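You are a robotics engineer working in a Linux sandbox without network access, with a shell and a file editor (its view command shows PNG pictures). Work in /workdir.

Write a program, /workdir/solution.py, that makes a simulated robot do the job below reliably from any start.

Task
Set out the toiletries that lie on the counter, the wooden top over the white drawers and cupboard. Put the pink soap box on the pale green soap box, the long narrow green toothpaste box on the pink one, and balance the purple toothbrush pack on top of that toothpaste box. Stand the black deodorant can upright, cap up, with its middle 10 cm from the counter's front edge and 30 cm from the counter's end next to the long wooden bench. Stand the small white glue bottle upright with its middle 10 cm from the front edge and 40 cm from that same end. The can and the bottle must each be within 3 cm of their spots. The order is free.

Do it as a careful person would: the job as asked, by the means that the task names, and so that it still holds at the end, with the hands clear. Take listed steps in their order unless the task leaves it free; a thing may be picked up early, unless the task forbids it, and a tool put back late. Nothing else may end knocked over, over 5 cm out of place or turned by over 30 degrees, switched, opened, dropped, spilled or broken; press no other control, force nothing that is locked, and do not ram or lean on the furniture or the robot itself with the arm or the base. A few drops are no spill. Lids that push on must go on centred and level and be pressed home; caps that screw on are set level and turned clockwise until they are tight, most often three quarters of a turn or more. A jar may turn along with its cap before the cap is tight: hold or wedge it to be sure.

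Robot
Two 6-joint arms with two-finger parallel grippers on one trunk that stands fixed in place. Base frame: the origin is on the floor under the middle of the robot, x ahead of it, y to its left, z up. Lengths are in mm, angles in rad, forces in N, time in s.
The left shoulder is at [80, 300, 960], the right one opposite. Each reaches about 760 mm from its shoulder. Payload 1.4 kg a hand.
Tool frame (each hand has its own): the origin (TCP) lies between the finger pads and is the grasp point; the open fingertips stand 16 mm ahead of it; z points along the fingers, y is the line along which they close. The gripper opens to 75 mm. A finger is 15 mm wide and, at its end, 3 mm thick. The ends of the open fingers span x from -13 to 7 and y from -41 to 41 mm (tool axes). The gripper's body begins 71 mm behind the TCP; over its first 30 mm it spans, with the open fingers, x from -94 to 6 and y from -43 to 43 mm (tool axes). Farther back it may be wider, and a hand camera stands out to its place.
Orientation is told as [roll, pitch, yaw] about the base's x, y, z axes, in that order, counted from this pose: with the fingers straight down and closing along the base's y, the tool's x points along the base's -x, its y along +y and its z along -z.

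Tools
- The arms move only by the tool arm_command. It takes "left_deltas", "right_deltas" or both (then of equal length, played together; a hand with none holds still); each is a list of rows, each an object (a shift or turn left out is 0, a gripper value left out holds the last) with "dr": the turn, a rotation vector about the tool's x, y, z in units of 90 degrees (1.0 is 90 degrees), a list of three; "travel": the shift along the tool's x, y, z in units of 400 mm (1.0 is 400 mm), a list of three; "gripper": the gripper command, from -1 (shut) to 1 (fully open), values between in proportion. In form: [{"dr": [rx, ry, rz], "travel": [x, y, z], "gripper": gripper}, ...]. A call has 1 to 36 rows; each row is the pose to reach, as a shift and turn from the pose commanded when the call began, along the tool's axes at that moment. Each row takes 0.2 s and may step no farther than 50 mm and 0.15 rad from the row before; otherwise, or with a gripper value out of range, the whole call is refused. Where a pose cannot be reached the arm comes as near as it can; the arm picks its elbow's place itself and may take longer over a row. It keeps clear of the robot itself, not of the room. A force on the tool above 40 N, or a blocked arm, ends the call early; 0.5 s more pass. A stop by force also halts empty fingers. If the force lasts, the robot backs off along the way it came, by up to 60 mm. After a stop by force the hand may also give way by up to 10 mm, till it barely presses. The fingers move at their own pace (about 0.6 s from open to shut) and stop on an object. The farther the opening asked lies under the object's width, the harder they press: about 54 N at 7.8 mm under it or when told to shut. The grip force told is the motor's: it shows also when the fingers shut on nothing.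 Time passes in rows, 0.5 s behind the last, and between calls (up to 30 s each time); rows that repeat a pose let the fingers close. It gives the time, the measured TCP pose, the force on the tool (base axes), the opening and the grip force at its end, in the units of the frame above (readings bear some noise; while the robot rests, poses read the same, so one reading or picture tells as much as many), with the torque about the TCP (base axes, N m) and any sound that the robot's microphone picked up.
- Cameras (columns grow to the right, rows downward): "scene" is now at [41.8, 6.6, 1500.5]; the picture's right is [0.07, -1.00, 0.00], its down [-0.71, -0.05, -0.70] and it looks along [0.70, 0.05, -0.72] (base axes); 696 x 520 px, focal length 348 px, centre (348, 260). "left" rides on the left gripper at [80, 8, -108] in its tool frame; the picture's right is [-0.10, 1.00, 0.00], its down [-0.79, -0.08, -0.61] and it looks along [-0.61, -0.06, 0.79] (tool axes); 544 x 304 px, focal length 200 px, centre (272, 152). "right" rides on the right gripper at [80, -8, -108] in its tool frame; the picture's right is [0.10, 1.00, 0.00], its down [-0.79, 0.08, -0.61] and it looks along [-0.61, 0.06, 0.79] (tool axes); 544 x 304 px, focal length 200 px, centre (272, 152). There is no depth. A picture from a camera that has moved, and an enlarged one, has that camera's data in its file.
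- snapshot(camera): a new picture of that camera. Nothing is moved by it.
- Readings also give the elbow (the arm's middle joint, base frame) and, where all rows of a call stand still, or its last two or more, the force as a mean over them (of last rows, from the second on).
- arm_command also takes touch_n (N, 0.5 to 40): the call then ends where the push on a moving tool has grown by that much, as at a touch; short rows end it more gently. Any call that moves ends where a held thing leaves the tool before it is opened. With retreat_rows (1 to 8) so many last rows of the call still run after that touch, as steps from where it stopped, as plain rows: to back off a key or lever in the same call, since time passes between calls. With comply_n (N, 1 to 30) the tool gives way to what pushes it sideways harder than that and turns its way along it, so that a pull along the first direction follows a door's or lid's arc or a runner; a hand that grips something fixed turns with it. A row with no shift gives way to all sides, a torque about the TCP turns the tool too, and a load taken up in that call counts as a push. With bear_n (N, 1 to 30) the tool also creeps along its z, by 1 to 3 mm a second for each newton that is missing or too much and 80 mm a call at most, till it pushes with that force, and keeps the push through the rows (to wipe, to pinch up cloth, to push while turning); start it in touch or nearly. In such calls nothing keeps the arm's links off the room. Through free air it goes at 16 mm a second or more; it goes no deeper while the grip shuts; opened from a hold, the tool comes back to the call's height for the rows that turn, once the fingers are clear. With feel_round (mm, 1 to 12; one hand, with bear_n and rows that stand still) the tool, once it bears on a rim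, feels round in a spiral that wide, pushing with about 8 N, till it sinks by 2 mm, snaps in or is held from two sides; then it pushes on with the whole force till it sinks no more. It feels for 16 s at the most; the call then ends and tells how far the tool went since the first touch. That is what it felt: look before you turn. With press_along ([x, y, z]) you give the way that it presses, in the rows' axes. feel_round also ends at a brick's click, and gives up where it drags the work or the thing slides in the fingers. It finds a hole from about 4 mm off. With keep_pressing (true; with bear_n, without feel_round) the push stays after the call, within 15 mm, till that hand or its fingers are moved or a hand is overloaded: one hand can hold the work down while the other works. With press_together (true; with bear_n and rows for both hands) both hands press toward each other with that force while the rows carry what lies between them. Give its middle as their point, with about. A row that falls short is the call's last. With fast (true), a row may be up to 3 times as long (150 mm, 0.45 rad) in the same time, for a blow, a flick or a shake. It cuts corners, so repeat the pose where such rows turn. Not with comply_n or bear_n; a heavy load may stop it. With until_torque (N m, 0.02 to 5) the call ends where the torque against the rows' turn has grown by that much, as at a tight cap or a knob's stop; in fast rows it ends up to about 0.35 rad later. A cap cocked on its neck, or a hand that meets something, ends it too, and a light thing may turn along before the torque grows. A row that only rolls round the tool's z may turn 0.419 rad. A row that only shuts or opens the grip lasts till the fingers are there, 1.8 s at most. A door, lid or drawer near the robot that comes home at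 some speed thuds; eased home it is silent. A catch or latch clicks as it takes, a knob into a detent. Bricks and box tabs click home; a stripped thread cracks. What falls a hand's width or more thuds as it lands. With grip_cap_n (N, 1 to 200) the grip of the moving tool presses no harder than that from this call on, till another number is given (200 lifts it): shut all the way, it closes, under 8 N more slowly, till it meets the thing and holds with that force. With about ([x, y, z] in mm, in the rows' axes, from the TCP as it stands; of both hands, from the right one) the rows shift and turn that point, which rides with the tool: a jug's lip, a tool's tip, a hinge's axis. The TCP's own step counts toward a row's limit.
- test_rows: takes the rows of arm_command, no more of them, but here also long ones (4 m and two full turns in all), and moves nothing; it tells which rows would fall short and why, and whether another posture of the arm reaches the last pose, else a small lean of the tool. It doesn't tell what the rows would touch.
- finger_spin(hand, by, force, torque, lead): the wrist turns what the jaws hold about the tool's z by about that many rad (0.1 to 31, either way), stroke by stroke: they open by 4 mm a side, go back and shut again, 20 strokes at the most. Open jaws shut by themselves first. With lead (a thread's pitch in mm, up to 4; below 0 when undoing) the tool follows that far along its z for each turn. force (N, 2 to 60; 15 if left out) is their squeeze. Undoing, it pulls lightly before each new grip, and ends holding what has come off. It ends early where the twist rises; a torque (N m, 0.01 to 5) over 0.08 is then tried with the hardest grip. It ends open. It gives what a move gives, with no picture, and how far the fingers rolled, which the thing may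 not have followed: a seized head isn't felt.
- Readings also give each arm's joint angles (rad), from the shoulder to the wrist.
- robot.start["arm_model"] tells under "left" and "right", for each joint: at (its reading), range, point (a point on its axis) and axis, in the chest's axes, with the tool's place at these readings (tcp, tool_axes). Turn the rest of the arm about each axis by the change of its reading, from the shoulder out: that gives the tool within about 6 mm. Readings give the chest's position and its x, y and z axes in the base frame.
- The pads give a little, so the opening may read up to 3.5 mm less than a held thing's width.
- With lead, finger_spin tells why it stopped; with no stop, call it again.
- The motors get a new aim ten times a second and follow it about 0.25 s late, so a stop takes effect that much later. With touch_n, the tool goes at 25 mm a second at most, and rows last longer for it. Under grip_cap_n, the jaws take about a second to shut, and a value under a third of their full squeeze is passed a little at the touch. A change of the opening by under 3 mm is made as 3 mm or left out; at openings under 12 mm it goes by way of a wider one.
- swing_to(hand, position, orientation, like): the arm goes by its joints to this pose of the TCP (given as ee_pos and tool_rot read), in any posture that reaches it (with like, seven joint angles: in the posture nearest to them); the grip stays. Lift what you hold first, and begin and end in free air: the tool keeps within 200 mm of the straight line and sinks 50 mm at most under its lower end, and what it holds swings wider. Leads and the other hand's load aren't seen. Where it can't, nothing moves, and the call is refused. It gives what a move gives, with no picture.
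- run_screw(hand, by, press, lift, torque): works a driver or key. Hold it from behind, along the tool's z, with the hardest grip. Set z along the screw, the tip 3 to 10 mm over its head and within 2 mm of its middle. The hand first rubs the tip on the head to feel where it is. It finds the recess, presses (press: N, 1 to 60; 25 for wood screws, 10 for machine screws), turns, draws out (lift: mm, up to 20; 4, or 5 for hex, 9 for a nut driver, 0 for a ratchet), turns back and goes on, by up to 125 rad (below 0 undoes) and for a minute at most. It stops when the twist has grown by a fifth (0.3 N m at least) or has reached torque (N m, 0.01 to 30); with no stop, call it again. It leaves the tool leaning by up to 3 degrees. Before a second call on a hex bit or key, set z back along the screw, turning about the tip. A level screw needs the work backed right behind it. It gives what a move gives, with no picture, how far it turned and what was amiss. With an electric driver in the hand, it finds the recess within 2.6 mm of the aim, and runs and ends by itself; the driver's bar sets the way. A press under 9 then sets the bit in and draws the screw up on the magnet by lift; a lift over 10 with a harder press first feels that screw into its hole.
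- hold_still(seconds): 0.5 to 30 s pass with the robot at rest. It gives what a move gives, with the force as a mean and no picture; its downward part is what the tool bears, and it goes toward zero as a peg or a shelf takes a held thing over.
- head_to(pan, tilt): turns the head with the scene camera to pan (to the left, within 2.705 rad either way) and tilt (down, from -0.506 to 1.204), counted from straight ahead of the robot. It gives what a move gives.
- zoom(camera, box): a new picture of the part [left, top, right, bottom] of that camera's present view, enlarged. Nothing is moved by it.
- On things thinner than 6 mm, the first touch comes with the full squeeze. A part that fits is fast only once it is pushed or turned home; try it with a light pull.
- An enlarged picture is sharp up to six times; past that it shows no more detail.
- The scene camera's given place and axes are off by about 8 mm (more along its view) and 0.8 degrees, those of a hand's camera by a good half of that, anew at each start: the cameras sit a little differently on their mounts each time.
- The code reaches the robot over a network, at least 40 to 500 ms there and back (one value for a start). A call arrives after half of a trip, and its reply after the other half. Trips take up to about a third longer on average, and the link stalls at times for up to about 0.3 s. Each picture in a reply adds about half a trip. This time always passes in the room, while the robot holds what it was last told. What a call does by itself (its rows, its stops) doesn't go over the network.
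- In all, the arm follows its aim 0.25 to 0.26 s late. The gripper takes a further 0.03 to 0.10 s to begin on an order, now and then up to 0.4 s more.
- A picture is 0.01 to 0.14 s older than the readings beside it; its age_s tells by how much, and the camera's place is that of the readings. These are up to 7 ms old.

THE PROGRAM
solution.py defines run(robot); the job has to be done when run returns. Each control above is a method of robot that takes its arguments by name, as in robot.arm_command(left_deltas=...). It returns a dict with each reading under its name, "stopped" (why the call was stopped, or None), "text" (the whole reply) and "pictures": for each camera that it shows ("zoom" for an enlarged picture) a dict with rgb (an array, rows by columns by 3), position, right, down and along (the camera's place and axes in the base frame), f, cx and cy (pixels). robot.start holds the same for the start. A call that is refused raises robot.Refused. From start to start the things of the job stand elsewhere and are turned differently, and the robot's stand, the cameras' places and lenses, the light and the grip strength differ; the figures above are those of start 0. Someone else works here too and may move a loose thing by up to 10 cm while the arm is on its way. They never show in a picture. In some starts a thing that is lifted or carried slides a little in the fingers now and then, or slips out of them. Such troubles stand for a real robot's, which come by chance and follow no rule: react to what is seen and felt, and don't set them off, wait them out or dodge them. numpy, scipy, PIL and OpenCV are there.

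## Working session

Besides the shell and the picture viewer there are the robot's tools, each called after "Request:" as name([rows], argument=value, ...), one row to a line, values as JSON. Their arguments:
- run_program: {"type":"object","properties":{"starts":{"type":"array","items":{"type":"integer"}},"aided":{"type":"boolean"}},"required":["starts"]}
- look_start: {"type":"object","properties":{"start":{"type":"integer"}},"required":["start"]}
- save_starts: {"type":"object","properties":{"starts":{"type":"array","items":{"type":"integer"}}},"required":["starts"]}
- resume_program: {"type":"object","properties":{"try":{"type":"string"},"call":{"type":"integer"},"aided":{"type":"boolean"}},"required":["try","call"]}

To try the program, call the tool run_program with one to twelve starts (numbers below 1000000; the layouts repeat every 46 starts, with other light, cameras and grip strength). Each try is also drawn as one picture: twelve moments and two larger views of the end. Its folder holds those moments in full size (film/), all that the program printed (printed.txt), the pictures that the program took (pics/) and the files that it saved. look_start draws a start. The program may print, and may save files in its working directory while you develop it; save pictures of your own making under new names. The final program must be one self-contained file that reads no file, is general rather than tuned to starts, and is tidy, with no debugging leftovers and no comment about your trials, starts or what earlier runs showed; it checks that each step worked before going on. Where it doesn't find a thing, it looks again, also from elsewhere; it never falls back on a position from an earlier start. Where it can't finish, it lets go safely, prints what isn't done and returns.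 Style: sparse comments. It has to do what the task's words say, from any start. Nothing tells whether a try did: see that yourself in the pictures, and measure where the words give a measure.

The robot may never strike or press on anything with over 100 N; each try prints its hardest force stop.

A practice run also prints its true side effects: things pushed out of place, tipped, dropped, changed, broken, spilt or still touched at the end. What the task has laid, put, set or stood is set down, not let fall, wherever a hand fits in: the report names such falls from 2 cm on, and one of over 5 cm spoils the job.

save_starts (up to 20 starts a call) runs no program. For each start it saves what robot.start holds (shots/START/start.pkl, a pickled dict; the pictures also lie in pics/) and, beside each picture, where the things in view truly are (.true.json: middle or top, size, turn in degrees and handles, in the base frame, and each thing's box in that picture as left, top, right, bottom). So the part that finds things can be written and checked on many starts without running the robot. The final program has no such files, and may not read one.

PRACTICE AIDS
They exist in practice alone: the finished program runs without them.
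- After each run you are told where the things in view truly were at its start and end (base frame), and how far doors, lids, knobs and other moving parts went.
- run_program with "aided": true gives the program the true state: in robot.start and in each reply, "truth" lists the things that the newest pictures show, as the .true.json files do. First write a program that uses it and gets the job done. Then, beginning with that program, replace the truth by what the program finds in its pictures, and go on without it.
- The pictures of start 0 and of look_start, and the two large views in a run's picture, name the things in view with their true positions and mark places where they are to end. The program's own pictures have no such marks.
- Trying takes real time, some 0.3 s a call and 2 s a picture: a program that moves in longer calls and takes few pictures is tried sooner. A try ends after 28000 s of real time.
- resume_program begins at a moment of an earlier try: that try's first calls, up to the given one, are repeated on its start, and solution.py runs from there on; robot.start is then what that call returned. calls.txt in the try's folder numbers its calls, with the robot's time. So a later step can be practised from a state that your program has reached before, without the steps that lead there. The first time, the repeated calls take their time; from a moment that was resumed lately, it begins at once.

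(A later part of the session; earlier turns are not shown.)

```bash
cd /workdir && cat src/1_geom.py src/2_vision.py
```

```text
"""Sets out the toiletries on the counter.

The head camera maps the counter and the things on it. The hand cameras tie each
hand to that map before every grasp and every set-down. Lengths are in mm.
"""
import copy
from collections import Counter as Tally, namedtuple
from contextlib import suppress
from heapq import heappop, heappush
from itertools import count as count_up, product

import cv2
import numpy as np
from scipy.ndimage import gaussian_filter1d
from scipy.spatial import ConvexHull
from scipy.spatial.transform import Rotation

TOP = 900.0
COUNTER_SIZE = (608.0, 1010.0, 25.5)
BYSTANDERS = ("juice", "drink")
UP = np.array([0.0, 0.0, 1.0])
DOWN = np.diag([-1.0, 1.0, -1.0])
CORNERS = np.array(list(product((-1.0, 1.0), repeat=3)))


# ---------------------------------------------------------------- geometry

def turn(vector):
    return Rotation.from_rotvec(vector).as_matrix()


def turn_of(R):
    return Rotation.from_matrix(R).as_rotvec()


def about_axis(angle, i, j):
    R = np.zeros(np.shape(angle) + (3, 3)) + np.eye(3)
    R[..., i, i] = R[..., j, j] = np.cos(angle)
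    R[..., j, i] = np.sin(angle)
    R[..., i, j] = -R[..., j, i]
    return R


def rx(angle):
    return about_axis(angle, 1, 2)


def ry(angle):
    return about_axis(angle, 2, 0)


def rz(angle):
    return about_axis(angle, 0, 1)


def inv(R):
    return np.swapaxes(R, -1, -2)


def apply(R, v):
    return (R @ np.asarray(v, float)[..., None])[..., 0]


def norm(v):
    return np.linalg.norm(v, axis=-1)


def unit(v):
    return v / np.maximum(norm(v), 1e-9)[..., None]


def combos(*values):
    return [a.ravel() for a in np.meshgrid(*values, indexing="ij")]


class Pose(namedtuple("Pose", "p R")):
    """A place and axes, or an array of them."""

    def __mul__(self, other):
        return Pose(self.p + apply(self.R, other.p), self.R @ other.R)

    def inverse(self):
        return Pose(-apply(inv(self.R), self.p), inv(self.R))

    def pick(self, index):
        return Pose(self.p[index], self.R[index])

    def shifted(self, shift):
        return Pose(self.p + shift, self.R)

    def placed(self, points):
        return self.p[..., None, :] + points @ inv(self.R)


def twist(x, about):
    R = turn(x[3:])
    return Pose(about - R @ about + x[:3], R)


class Solid(namedtuple("Solid", "p R half round", defaults=[False])):
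    """A box, or a cylinder about its z."""

    def distance(self, points):
        d = np.abs((points - self.p) @ self.R)
        if self.round:
            d = np.stack([np.hypot(d[..., 0], d[..., 1]) - self.half[0], d[..., 2] - self.half[2]], -1)
        else:
            d = d - self.half
        return norm(np.maximum(d, 0)) + np.minimum(d.max(-1), 0)

    def hides(self, points, eye):
        start = (points - self.p) @ self.R
        ray = (eye - self.p) @ self.R - start + 1e-9
        a, b = (-np.array(self.half) - start) / ray, (self.half - start) / ray
        enter, leave = np.minimum(a, b).max(-1), np.maximum(a, b).min(-1)
        return (leave > np.maximum(enter, 0.01)) & (enter < 1)


def lathe(profile, squash=1.0):
    angles = np.arange(24) * np.pi / 12
    return np.array([[r * np.cos(a), squash * r * np.sin(a), z] for z, r in profile for a in angles])


def polyline(points, closed=False):
    points = np.concatenate([points, points[:1]]) if closed else points
    return np.stack([points[:-1], points[1:]], 1)


def silhouette(points, eye):
    along = unit(points.mean(0) - eye)
    across = unit(np.cross(along, [0.3, 0.5, 0.81]))
    q = (points - eye) @ np.array([across, np.cross(along, across), along]).T
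    return polyline(points[ConvexHull(q[:, :2] / np.maximum(q[:, 2:], 1.0)).vertices], closed=True)


# ------------------------------------------------------------------ things

class Thing:
    """A box at the pose p, R. 'rests' lists the ways it can lie, the usual one first."""

    def __init__(self, name, size, rests=()):
        self.name, self.half = name, np.array(size) / 2
        self.rests = [np.eye(3), *rests]
        self.hulls = [CORNERS * self.half]
        self.parts = [(np.zeros(3), self.half, False)]
        self.symmetry = np.pi
        self.p = self.R = self.doubted = None

    def at(self, p, R):
        other = copy.copy(self)
        other.p, other.R, other.doubted = np.array(p, float), R, False
        return other

    def resting(self, xy, R, level):
        return self.at([xy[0], xy[1], level - (np.concatenate(self.hulls) @ R[2]).min()], R)

    def pose(self):
        return Pose(self.p, self.R)

    def rest(self):
        return max(self.rests, key=lambda rest: abs(rest[2] @ self.R[2]))

    def placed(self, points):
        return self.p + points @ self.R.T

    def heights(self):
        z = self.placed(np.concatenate(self.hulls))[:, 2]
        return z.min(), z.max()

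    def footing(self):
        """The heading of its longer level side, and its half length, width and height as it rests."""
        upright = np.abs(self.R[2]).argmax()
        long, short = sorted({0, 1, 2} - {upright}, key=lambda axis: -self.half[axis])
        return np.arctan2(self.R[1, long], self.R[0, long]), self.half[[long, short, upright]]

    def grid(self, step, inset=0):
        """Points all over its top."""
        heading, halves = self.footing()
        x, y = np.meshgrid(*[np.arange(inset - half, half - inset, step) for half in halves[:2]], indexing="ij")
        return self.p + np.stack([x, y, 0 * x + halves[2]], -1) @ rz(heading).T

    def from_middle(self, point):
        """How far the point lies off its middle, in half lengths and half widths."""
        heading, halves = self.footing()
        return np.abs((point - self.p) @ rz(heading) / halves)[..., :2].max(-1)

    def carries(self, other):
        return abs(other.heights()[0] - self.heights()[1]) < 4 and self.from_middle(other.p) < 1

    def solids(self):
        return [Solid(self.placed(c), self.R, half, is_round) for c, half, is_round in self.parts]

    def edges(self, eye):
        eye = (eye - self.p) @ self.R
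        facing = CORNERS * eye > self.half
        pairs = [(i, i | bit) for i in range(8) for axis, bit in enumerate((4, 2, 1))
                 if not i & bit and np.delete(facing[i], axis).any()]
        return self.placed(self.hulls[0][np.array(pairs, int).reshape(-1, 2)])

    def skin(self):
        """Points on the surface, in the thing's own axes."""
        points = []
        for centre, half, is_round in self.parts:
            steps = [np.linspace(-h, h, 2 + int(h / 14)) for h in half]
            if is_round:
                points.append(centre + lathe([(z, half[0]) for z in steps[2]])[::3])
            else:
                points.append(centre + np.stack(combos(*steps), 1))
        return np.concatenate(points)


class Bottle(Thing):
    """A body of revolution; each profile lists (height, radius) of one convex piece."""

    def __init__(self, name, profiles, squash=1.0, rests=()):
        height, radius = profiles[-1][-1][0], max(r for _, r in profiles[0])
        super().__init__(name, (2 * radius, 2 * radius * squash, height), rests)
        middle = UP * height / 2
        self.hulls = [lathe(p, squash if i == 0 else 1.0) - middle for i, p in enumerate(profiles)]
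        self.parts = []
        for profile in profiles:
            (low, _), (high, radius) = np.min(profile, 0), np.max(profile, 0)
            self.parts.append((UP * (low + high) / 2 - middle, np.array([radius, radius, (high - low) / 2]), True))
        self.symmetry = np.pi if squash < 1 else 0.0

    def edges(self, eye):
        edges = []
        for i, hull in enumerate(self.hulls):
            outline = silhouette(self.placed(hull), eye)
            for j, solid in enumerate(self.solids()):
                if j != i:
                    outline = outline[~solid.hides(outline.mean(1), eye)]
            edges.append(outline)
        return np.concatenate(edges)


class Pack(Thing):
    """A card with a blister along its middle."""

    def __init__(self, name):
        super().__init__(name, (236, 36, 15))
        self.parts = [(UP * -7.0, np.array([118, 18, 0.5]), False), (np.zeros(3), np.array([92, 10, 7.5]), False)]
        self.hulls = [centre + CORNERS * half for centre, half, _ in self.parts]

    def edges(self, eye):
        pieces = [np.linspace(a, b, 13) for a, b in polyline(self.hulls[0][[1, 3, 7, 5]], closed=True)]
        edges = self.placed(np.concatenate([polyline(p) for p in pieces]))
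        return edges[~self.solids()[1].hides(edges.mean(1), eye)]


class Counter(Thing):
    """The slab of the counter: x runs to the wall and y to the bench."""

    def __init__(self):
        super().__init__("counter", COUNTER_SIZE)

    def spot(self, from_front, from_bench):
        return self.placed(self.half * [-1, 1, 1] + [from_front, -from_bench, 0])


def make_things():
    on_side, on_end = rx(np.pi / 2), ry(np.pi / 2)
    things = [
        Bottle("juice", [[(0, 36), (8, 40), (150, 40), (205, 19)], [(205, 20), (237, 20)]]),
        Bottle("drink", [[(0, 26), (8, 33), (102, 33), (115, 27)]]),
        Bottle("can", [[(0, 22.5), (2.5, 24.5), (125.5, 24.5), (128, 22.5)]], rests=[on_end]),
        Pack("pack"),
        Thing("paste", (146, 40, 34), [on_side]),
        Thing("green", (96, 64, 31), [on_side, on_end]),
        Thing("pink", (96, 64, 31), [on_side, on_end]),
        Bottle("glue", [[(0, 19.5), (3, 21.5), (62, 21.5), (68, 19.5), (73, 13)], [(78, 9.5), (91, 9.5)],
                        [(91, 6), (108, 2.5)]], squash=32 / 43, rests=[on_side]),
    ]
    return {thing.name: thing for thing in things}




# ------------------------------------------------------------------ vision

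# Per component, in hundredths: weight, mean and spread of log(R/G), log(G/B), log(G), counted from the wood's.
COLOURS = {
    "wood": [(80, 0, 1, -1, 2, 3, 7), (10, -5, -8, 1, 2, 4, 11), (10, 1, 3, -10, 4, 6, 30)],
    "pink": [(67, -8, -15, 29, 4, 3, 8), (20, 6, -4, -37, 4, 4, 16), (13, -6, -18, -1, 4, 6, 18)],
    "green": [(55, -24, 1, 32, 4, 4, 8), (26, -22, 11, -25, 6, 8, 18), (19, -20, -9, 24, 6, 6, 15)],
    "paste": [(48, -16, -5, 31, 3, 7, 9), (38, -13, 7, -10, 3, 8, 15), (14, -6, -1, -34, 5, 14, 28)],
    "pack": [(41, -11, -25, -23, 4, 10, 32), (34, -18, -30, -54, 4, 5, 14), (25, -2, -61, -80, 6, 11, 26)],
    "can": [(41, -13, -24, -80, 3, 4, 40), (35, 0, -25, -140, 6, 33, 41), (24, -9, -44, -73, 3, 9, 29)],
    "glue": [(53, -9, -13, -6, 3, 4, 12), (32, -13, -20, 23, 2, 3, 11), (15, -27, 20, -53, 11, 17, 25)],
    "juice": [(57, 19, 56, -2, 6, 11, 8), (28, 29, 70, -39, 4, 23, 9), (15, -7, -13, -1, 3, 3, 12)],
    "drink": [(25, -11, -19, -16, 2, 3, 8), (35, -13, -13, 2, 5, 10, 28), (40, -51, 30, -49, 11, 10, 16)],
}
TINT = np.float32([[1, 0, 0], [-1, 1, 1], [0, -1, 0]])
RANDOM = np.random.default_rng(0)


def sample(image, uv):
    flat = uv.reshape(len(uv), -1, 2).astype(np.float32)
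    values = cv2.remap(image, flat[..., 0], flat[..., 1], cv2.INTER_LINEAR, borderMode=cv2.BORDER_REPLICATE)
    return values.reshape(uv.shape[:-1] + image.shape[2:])


def paint(image, uv, value):
    cv2.fillConvexPoly(image, cv2.convexHull(np.clip(uv, -5000, 5000).round().astype(np.int32)), value)


def disc(radius):
    return cv2.getStructuringElement(cv2.MORPH_ELLIPSE, (2 * radius + 1, 2 * radius + 1))


class View:
    """A picture with its camera's pose. 'free' marks the pixels that may be used."""

    def __init__(self, picture):
        rgb = picture["rgb"].astype(np.float32)
        axes = np.array([picture["right"], picture["down"], picture["along"]]).T
        self.pose = Pose(np.array(picture["position"], float), turn(turn_of(axes)))
        self.f, self.centre = picture["f"], np.array([picture["cx"], picture["cy"]]) - 0.5
        self.lab = cv2.GaussianBlur(cv2.cvtColor(rgb / 255, cv2.COLOR_RGB2Lab) * np.float32([1, 2, 2]), (0, 0), 0.6)
        self.tint = np.log(cv2.GaussianBlur(rgb, (0, 0), 0.6) + 6) @ TINT
        self.free = np.ones(rgb.shape[:2], np.uint8)
        self.size = np.array(rgb.shape[1::-1])
        self.likeness = {}

    def depth(self, points):
        return (points - self.pose.p) @ self.pose.R[:, 2]

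    def project(self, points):
        q = (points - self.pose.p) @ self.pose.R
        return self.centre + self.f * q[..., :2] / np.maximum(q[..., 2:], 1)

    def on_level(self, uv, z):
        ray = self.pose.R @ np.append(uv - self.centre, self.f)
        return self.pose.p + ray * (z - self.pose.p[2]) / ray[2]

    def shows(self, points, others=()):
        uv = self.project(points)
        ok = (self.depth(points) > 25) & (uv > 3).all(-1) & (uv < self.size - 4).all(-1)
        u, v = np.clip(uv.round(), 0, self.size - 1).astype(int).T
        ok &= self.free[v, u].T > 0
        for thing in others:
            for solid in thing.solids():
                ok &= ~solid.hides(points, self.pose.p)
        return ok

    def cover(self, points, margin):
        mask = np.ones_like(self.free)
        paint(mask, self.project(points), 0)
        self.free &= cv2.erode(mask, disc(margin))

    def cover_balls(self, points, radii):
        for uv, depth, radius in zip(self.project(points), self.depth(points), radii):
            if depth > 100:
                cv2.circle(self.free, tuple(uv.round().astype(int).tolist()), int(self.f * (radius + 18) / depth), 0, -1)

    def classify(self, counter):
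        """Rates each pixel's likeness to each thing; beyond the counter, colours count for little."""
        points = counter.grid(12).reshape(-1, 3)
        uv = self.project(points[self.shows(points)])
        wood = np.median(sample(self.tint, uv) if len(uv) else self.tint.reshape(-1, 3), 0)
        density = dict.fromkeys(COLOURS, 0.0)
        for name, table in COLOURS.items():
            for weight, mean, spread in (np.split(row, [1, 4]) for row in np.float32(table) / 100):
                clipped = np.minimum((wood + mean) @ np.linalg.inv(TINT), np.float32(np.log(261))) @ TINT
                density[name] += weight / spread.prod() * np.exp(-0.5 * (((self.tint - clipped) / spread) ** 2).sum(-1))
        rivals = density["wood"] + 0.1 * sum(density.values()) + 2
        other = 0.3 * (1 - density["wood"] / rivals)
        cap = np.full(self.free.shape, 0.25, np.float32)
        if len(uv):
            paint(cap, self.project(points[self.depth(points) > 20]), 1)
        self.likeness = {name: np.clip(own / (0.9 * own + rivals), other, cap) for name, own in density.items()}

    def outline(self, thing, others, step=6):
        """Evenly spread points on the thing's visible edges, with the edges' normals in the picture."""
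        edges = thing.edges(self.pose.p)
        counts = 1 + (norm(edges[:, 1] - edges[:, 0]) / 1.5).astype(int)
        tangents = np.repeat((edges[:, 1] - edges[:, 0]) / counts[:, None], counts, 0)
        points = np.repeat(edges[:, 0], counts, 0) + tangents * np.concatenate([np.arange(n) + 0.5 for n in counts])[:, None]
        ok = self.shows(points, [other for other in others if other.name != thing.name])
        along = self.project(points[ok] + tangents[ok]) - self.project(points[ok])
        chosen = np.flatnonzero(np.diff(np.cumsum(norm(along)) // step))
        return points[ok][chosen], unit(along[chosen])[:, ::-1] * [1, -1]

    def peaks(self, points, normals, reach):
        """How clearly an edge runs at each offset along the normals."""
        offsets, along = np.arange(-reach - 2, reach + 3), np.arange(-3, 4, 1.5)
        uv = (self.project(points)[:, None, None] + offsets[:, None, None] * normals[:, None, None]
              + along[:, None] * (normals[:, ::-1] * [1, -1])[:, None, None])
        colours = sample(self.lab, uv)
        slopes = (colours[:, 2:] - colours[:, :-2]) / 2
        strength = norm(slopes.mean(2)) ** 3 / (norm(slopes).mean(2) + 0.3) ** 2
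        a, b, c = strength[:, :-2], strength[:, 1:-1], strength[:, 2:]
        weight = ((b > a) & (b >= c)) * b ** 2 / (b ** 2 + 9) * (sample(self.free, uv[:, 2:-2, 2]) > 0)
        fraction = np.clip(0.5 * (a - c) / np.minimum(a - 2 * b + c, -1e-6), -0.5, 0.5)
        peaks = weight * (1 - np.abs(fraction))
        peaks[:, 1:] += (weight * np.maximum(fraction, 0))[:, :-1]
        peaks[:, :-1] += (weight * np.maximum(-fraction, 0))[:, 1:]
        return peaks

    def support(self, thing, others=()):
        """The share of the thing's visible edges that the picture bears out, and their count."""
        points, normals = self.outline(thing, others)
        if not len(points):
            return 0.0, 0
        found = self.peaks(points, normals, 2) @ [0.3, 1, 1, 1, 0.3]
        return np.minimum(found / 0.35, 1).mean(), len(points)

    def stencil(self, thing, corner, size):
        """A kernel that averages the thing's silhouette, less the band round it."""
        inside = np.zeros(size[::-1], np.uint8)
        for hull in thing.hulls:
            paint(inside, self.project(thing.placed(hull)) - corner, 1)
        band = cv2.dilate(inside, disc(5)) - cv2.dilate(inside, disc(1))
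        return np.float32(inside / max(inside.sum(), 1) - 0.7 * band / max(band.sum(), 1))


def best_offset(J, peaks, now, tries):
    """The most likely parameters (unit prior), where J gives the edges' offsets per change from 'now'."""
    reach = peaks.shape[1] // 2

    def score(X, blur):
        table = np.log1p(15 * np.sqrt(blur) * gaussian_filter1d(peaks, blur, axis=1, mode="constant"))
        index = np.clip(np.round((X - now) @ J.T).astype(int) + reach, 0, 2 * reach)
        return 0.3 * table[np.arange(len(J)), index].sum(1) - 0.5 * (X ** 2).sum(1)

    blur = max(1.0, reach / 9)
    X = RANDOM.standard_normal((tries + 1, len(now)))
    X[0] = 0
    X = now + X * min(1.0, 0.6 * reach / np.sqrt((J ** 2).sum(1).mean()))
    X = X[np.argsort(-score(X, blur))[:12]]
    for width in np.geomspace(1.3 * blur, 0.8, 10):
        miss = np.arange(-reach, reach + 1) - ((X - now) @ J.T)[..., None]
        pull = peaks * np.exp(-0.5 * (miss / width) ** 2)
        total = pull.sum(2) + 1e-9
        weight = 0.3 * total / (total + 0.15) / width ** 2
        H = J.T * weight[:, None] @ J + np.eye(len(now))
        X = X + np.linalg.solve(H, ((weight * (pull * miss).sum(2) / total) @ J - X)[..., None])[..., 0]
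    return X[np.argmax(score(X, 1.0))]


def align(view, things, others, about, spread, stages, x=np.zeros(6)):
    """The rigid motion that lays the things' edges on the picture's, and its parameters.

    'spread' holds the likely shifts and turns about the point; stages lists (reach, tries); x is where to begin.
    """
    spread = np.diag(spread)
    for reach, tries in stages:
        motion = twist(spread @ x, about)
        moved = [thing.at(*(motion * thing)) for thing in things]
        blockers = [thing for thing in moved + list(others) if thing.name != "counter"]
        points, normals = map(np.concatenate, zip(*[view.outline(thing, blockers) for thing in moved]))
        if len(points) < 4:
            break
        nudges = spread[:3].T[:, None] + np.cross(spread[3:].T[:, None], points - motion.placed(about[None]))
        J = ((view.project(points + 1e-3 * nudges) - view.project(points)) * normals).sum(-1).T / 1e-3
        x = best_offset(J, view.peaks(points, normals, reach), x, tries)
    return twist(spread @ x, about), x


def refit(view, thing, others, shift, yaw, reach):
    motion = align(view, [thing], others, thing.p, [shift, shift, 0, 0, 0, yaw], [(reach, 40 * reach), (4, 0)])[0]
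    return thing.at(*(motion * thing))


def refit_held(view, held):
    """The held thing in the tool's axes: most often near where it was, else slid or turned in the fingers."""
    across, fits = 4 if isinstance(held, Pack) else 1.5, [(0.0, held)]
    for spread, rarity, starts in (([1.5, across, 1.5, 0.02, 0.03, 0.02], 0, 12), ([10, across, 10, 0.04, 0.25, 0.04], 4, 30)):
        for start in [np.zeros(6), *RANDOM.standard_normal((starts, 6))]:
            motion, x = align(view, [held], [], np.zeros(3), spread, [(16, 200), (8, 0), (4, 0)], start)
            fit = held.at(*(motion * held))
            share, count = view.support(fit)
            fits.append((0.7 * count * (share - 0.5) - x @ x / 2 - rarity, fit))
    return max(fits, key=lambda pair: pair[0])[1]


def find_counter(view):
    """The counter, with the camera's correction that makes it level at its known height."""
    cell = 8
    size = (np.array(COUNTER_SIZE[:2]) / cell).round().astype(int)
    warmth = view.tint[..., 0] + view.tint[..., 1]
    wood = np.clip(warmth - np.percentile(warmth, 35), 0, 0.3) * (view.tint[..., 2] > 4)
    kernel = np.pad(np.ones(size, np.float32), 8, constant_values=-2)
    x, y = np.meshgrid(np.arange(-700, 701, cell), np.arange(-900, 901, cell), indexing="ij")
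    plan = np.stack([x, y, 0 * x], -1)
    guesses = []
    for yaw in np.radians(np.arange(-24, 25, 3)):
        points = plan @ rz(yaw).T + [720, 0, TOP]
        match = cv2.matchTemplate(np.float32(sample(wood, view.project(points))), kernel, cv2.TM_CCORR)
        i, j = np.unravel_index(match.argmax(), match.shape) + np.array(kernel.shape) // 2
        guesses.append((match.max(), yaw, points[i, j]))
    _, yaw, middle = max(guesses, key=lambda guess: guess[0])
    counter = Counter().resting(middle, rz(yaw), TOP - COUNTER_SIZE[2])
    spread = [15, 15, 10, 0.015, 0.015, 0.03]
    seen = align(view, [counter], [], counter.p, spread, [(20, 3000), (7, 200), (4, 0)])[0] * counter
    counter = counter.resting(seen.p, rz(np.arctan2(seen.R[1, 0], seen.R[0, 0])), TOP - COUNTER_SIZE[2])
    return counter, Pose(counter.p, counter.R) * seen.inverse()


def surface(view, thing, others):
    """Pixels that show the thing."""
    points = thing.placed(0.8 * thing.skin())
    return view.project(points[view.shows(points, [other for other in others if other.name != thing.name])])


def rating(view, thing, others):
    """How well edges and colours bear the thing out, from 0 to 1."""
    share, count = view.support(thing, others)
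    uv = surface(view, thing, others)
    if count < 8 or not len(uv):
        return 0.0
    return share ** 2 * np.sqrt(sample(view.likeness[thing.name], uv).mean())


def agreement(witness, thing, others):
    """How well a second view, if there is one, bears the thing out."""
    if witness is None:
        return 1.0
    share, count = witness.support(refit(witness, thing, others, 4, 3 / thing.half.max(), 12), others)
    return 0.25 + 0.75 * share if count >= 12 else 0.9


def candidates(view, thing, base, known):
    """Rated poses at which the thing may rest on the base."""
    level = base.heights()[1]
    likeness = view.likeness[thing.name] * view.free
    for other in known:
        for hull in other.hulls:
            paint(likeness, view.project(other.placed(hull)), 0.2)
    found = []
    for rest in thing.rests:
        height = thing.resting((0, 0), rest, level).p[2]
        points = base.grid(6) + UP * (height - level)
        heat = cv2.GaussianBlur(sample(likeness, view.project(points)) * view.shows(points), (0, 0), 3.5)
        for _ in range(4):
            i, j = np.unravel_index(heat.argmax(), heat.shape)
            if heat[i, j] < 0.2:
                break
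            cv2.circle(heat, (int(j), int(i)), 11, 0, -1)
            uv, scale = view.project(points[i, j]), view.f / view.depth(points[i, j])
            half, slack = int(scale * norm(thing.half) * 1.3) + 8, int(scale * (15 + 0.7 * thing.half.max()))
            patch = cv2.getRectSubPix(likeness, (2 * (half + slack) + 1,) * 2, tuple(uv))
            guesses = []
            for yaw in np.arange(0, np.pi if thing.symmetry or rest[2, 2] < 0.5 else 0.1, 8 / thing.half.max()):
                kernel = view.stencil(thing.at(points[i, j], rz(yaw) @ rest), uv - half, (2 * half + 1,) * 2)
                _, best, _, where = cv2.minMaxLoc(cv2.matchTemplate(patch, kernel, cv2.TM_CCORR))
                guesses.append((best, yaw, view.on_level(uv + where - slack, height)))
            fill, yaw, p = max(guesses, key=lambda guess: guess[0])
            guess = refit(view, thing.at(p, rz(yaw) @ rest), known, 5, 6 / thing.half.max(), 9)
            usual = 1.0 if rest is thing.rests[0] or thing.name == "can" else 0.65
            found.append((usual * rating(view, guess, known) * np.sqrt(max(fill, 0)), guess))
    return found


def overlap(a, b):
    points = a.placed(a.skin())
    return any(solid.distance(points).min() < -5 for solid in b.solids())


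def find_things(view, counter, missing, known, witness=None):
    """The missing things that the picture shows on the counter or on a box, the clearest first."""
    found = {}
    for least in (0.55, 0.35, 0.2, 0.05):
        present = [*known, *found.values()]
        bases = [counter] + [box for box in present if type(box) is Thing and not any(map(box.carries, present))]
        rated = [(value * (1.0 if base is counter else 0.8) * agreement(witness, guess, present), guess)
                 for thing in missing if thing.name not in found and (least > 0.1 or thing.name in BYSTANDERS)
                 for base in bases for value, guess in candidates(view, thing, base, present)
                 if value > least and base.carries(guess)]
        for value, thing in sorted(rated, key=lambda pair: -pair[0]):
            if value > least and thing.name not in found and not any(
                    overlap(thing, other) or overlap(other, thing) for other in [*known, *found.values()]):
                found[thing.name] = thing
    if "pink" in found and "green" in found:
        pink, green = found["pink"], found["green"]
        if np.less(*[sample(view.tint, surface(view, box, []))[:, 0].mean() for box in (pink, green)]):
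            found.update(pink=pink.at(green.p, green.R), green=green.at(pink.p, pink.R))
    return found


def cap_first(view, can, others):
    """The can with its z toward the cap: the purple band is deepest at the cap's rim."""
    def purple(low, high):
        ring = lathe([(z, can.half[0]) for z in np.linspace(low, high, 4)])
        points = can.placed(ring)
        facing = (unit(view.pose.p - points) * unit(ring * [1, 1, 0] @ can.R.T)).sum(1) > 0.15
        uv = view.project(points[facing & view.shows(points, [other for other in others if other.name != "can"])])
        return -sample(view.tint, uv)[:, 1].mean() if len(uv) else np.nan

    lead = purple(3, 14) - purple(-14, -3) + purple(-30, -21) - purple(21, 30)
    return can.at(can.p, can.R @ rx(np.pi)) if lead < 0 else can
```

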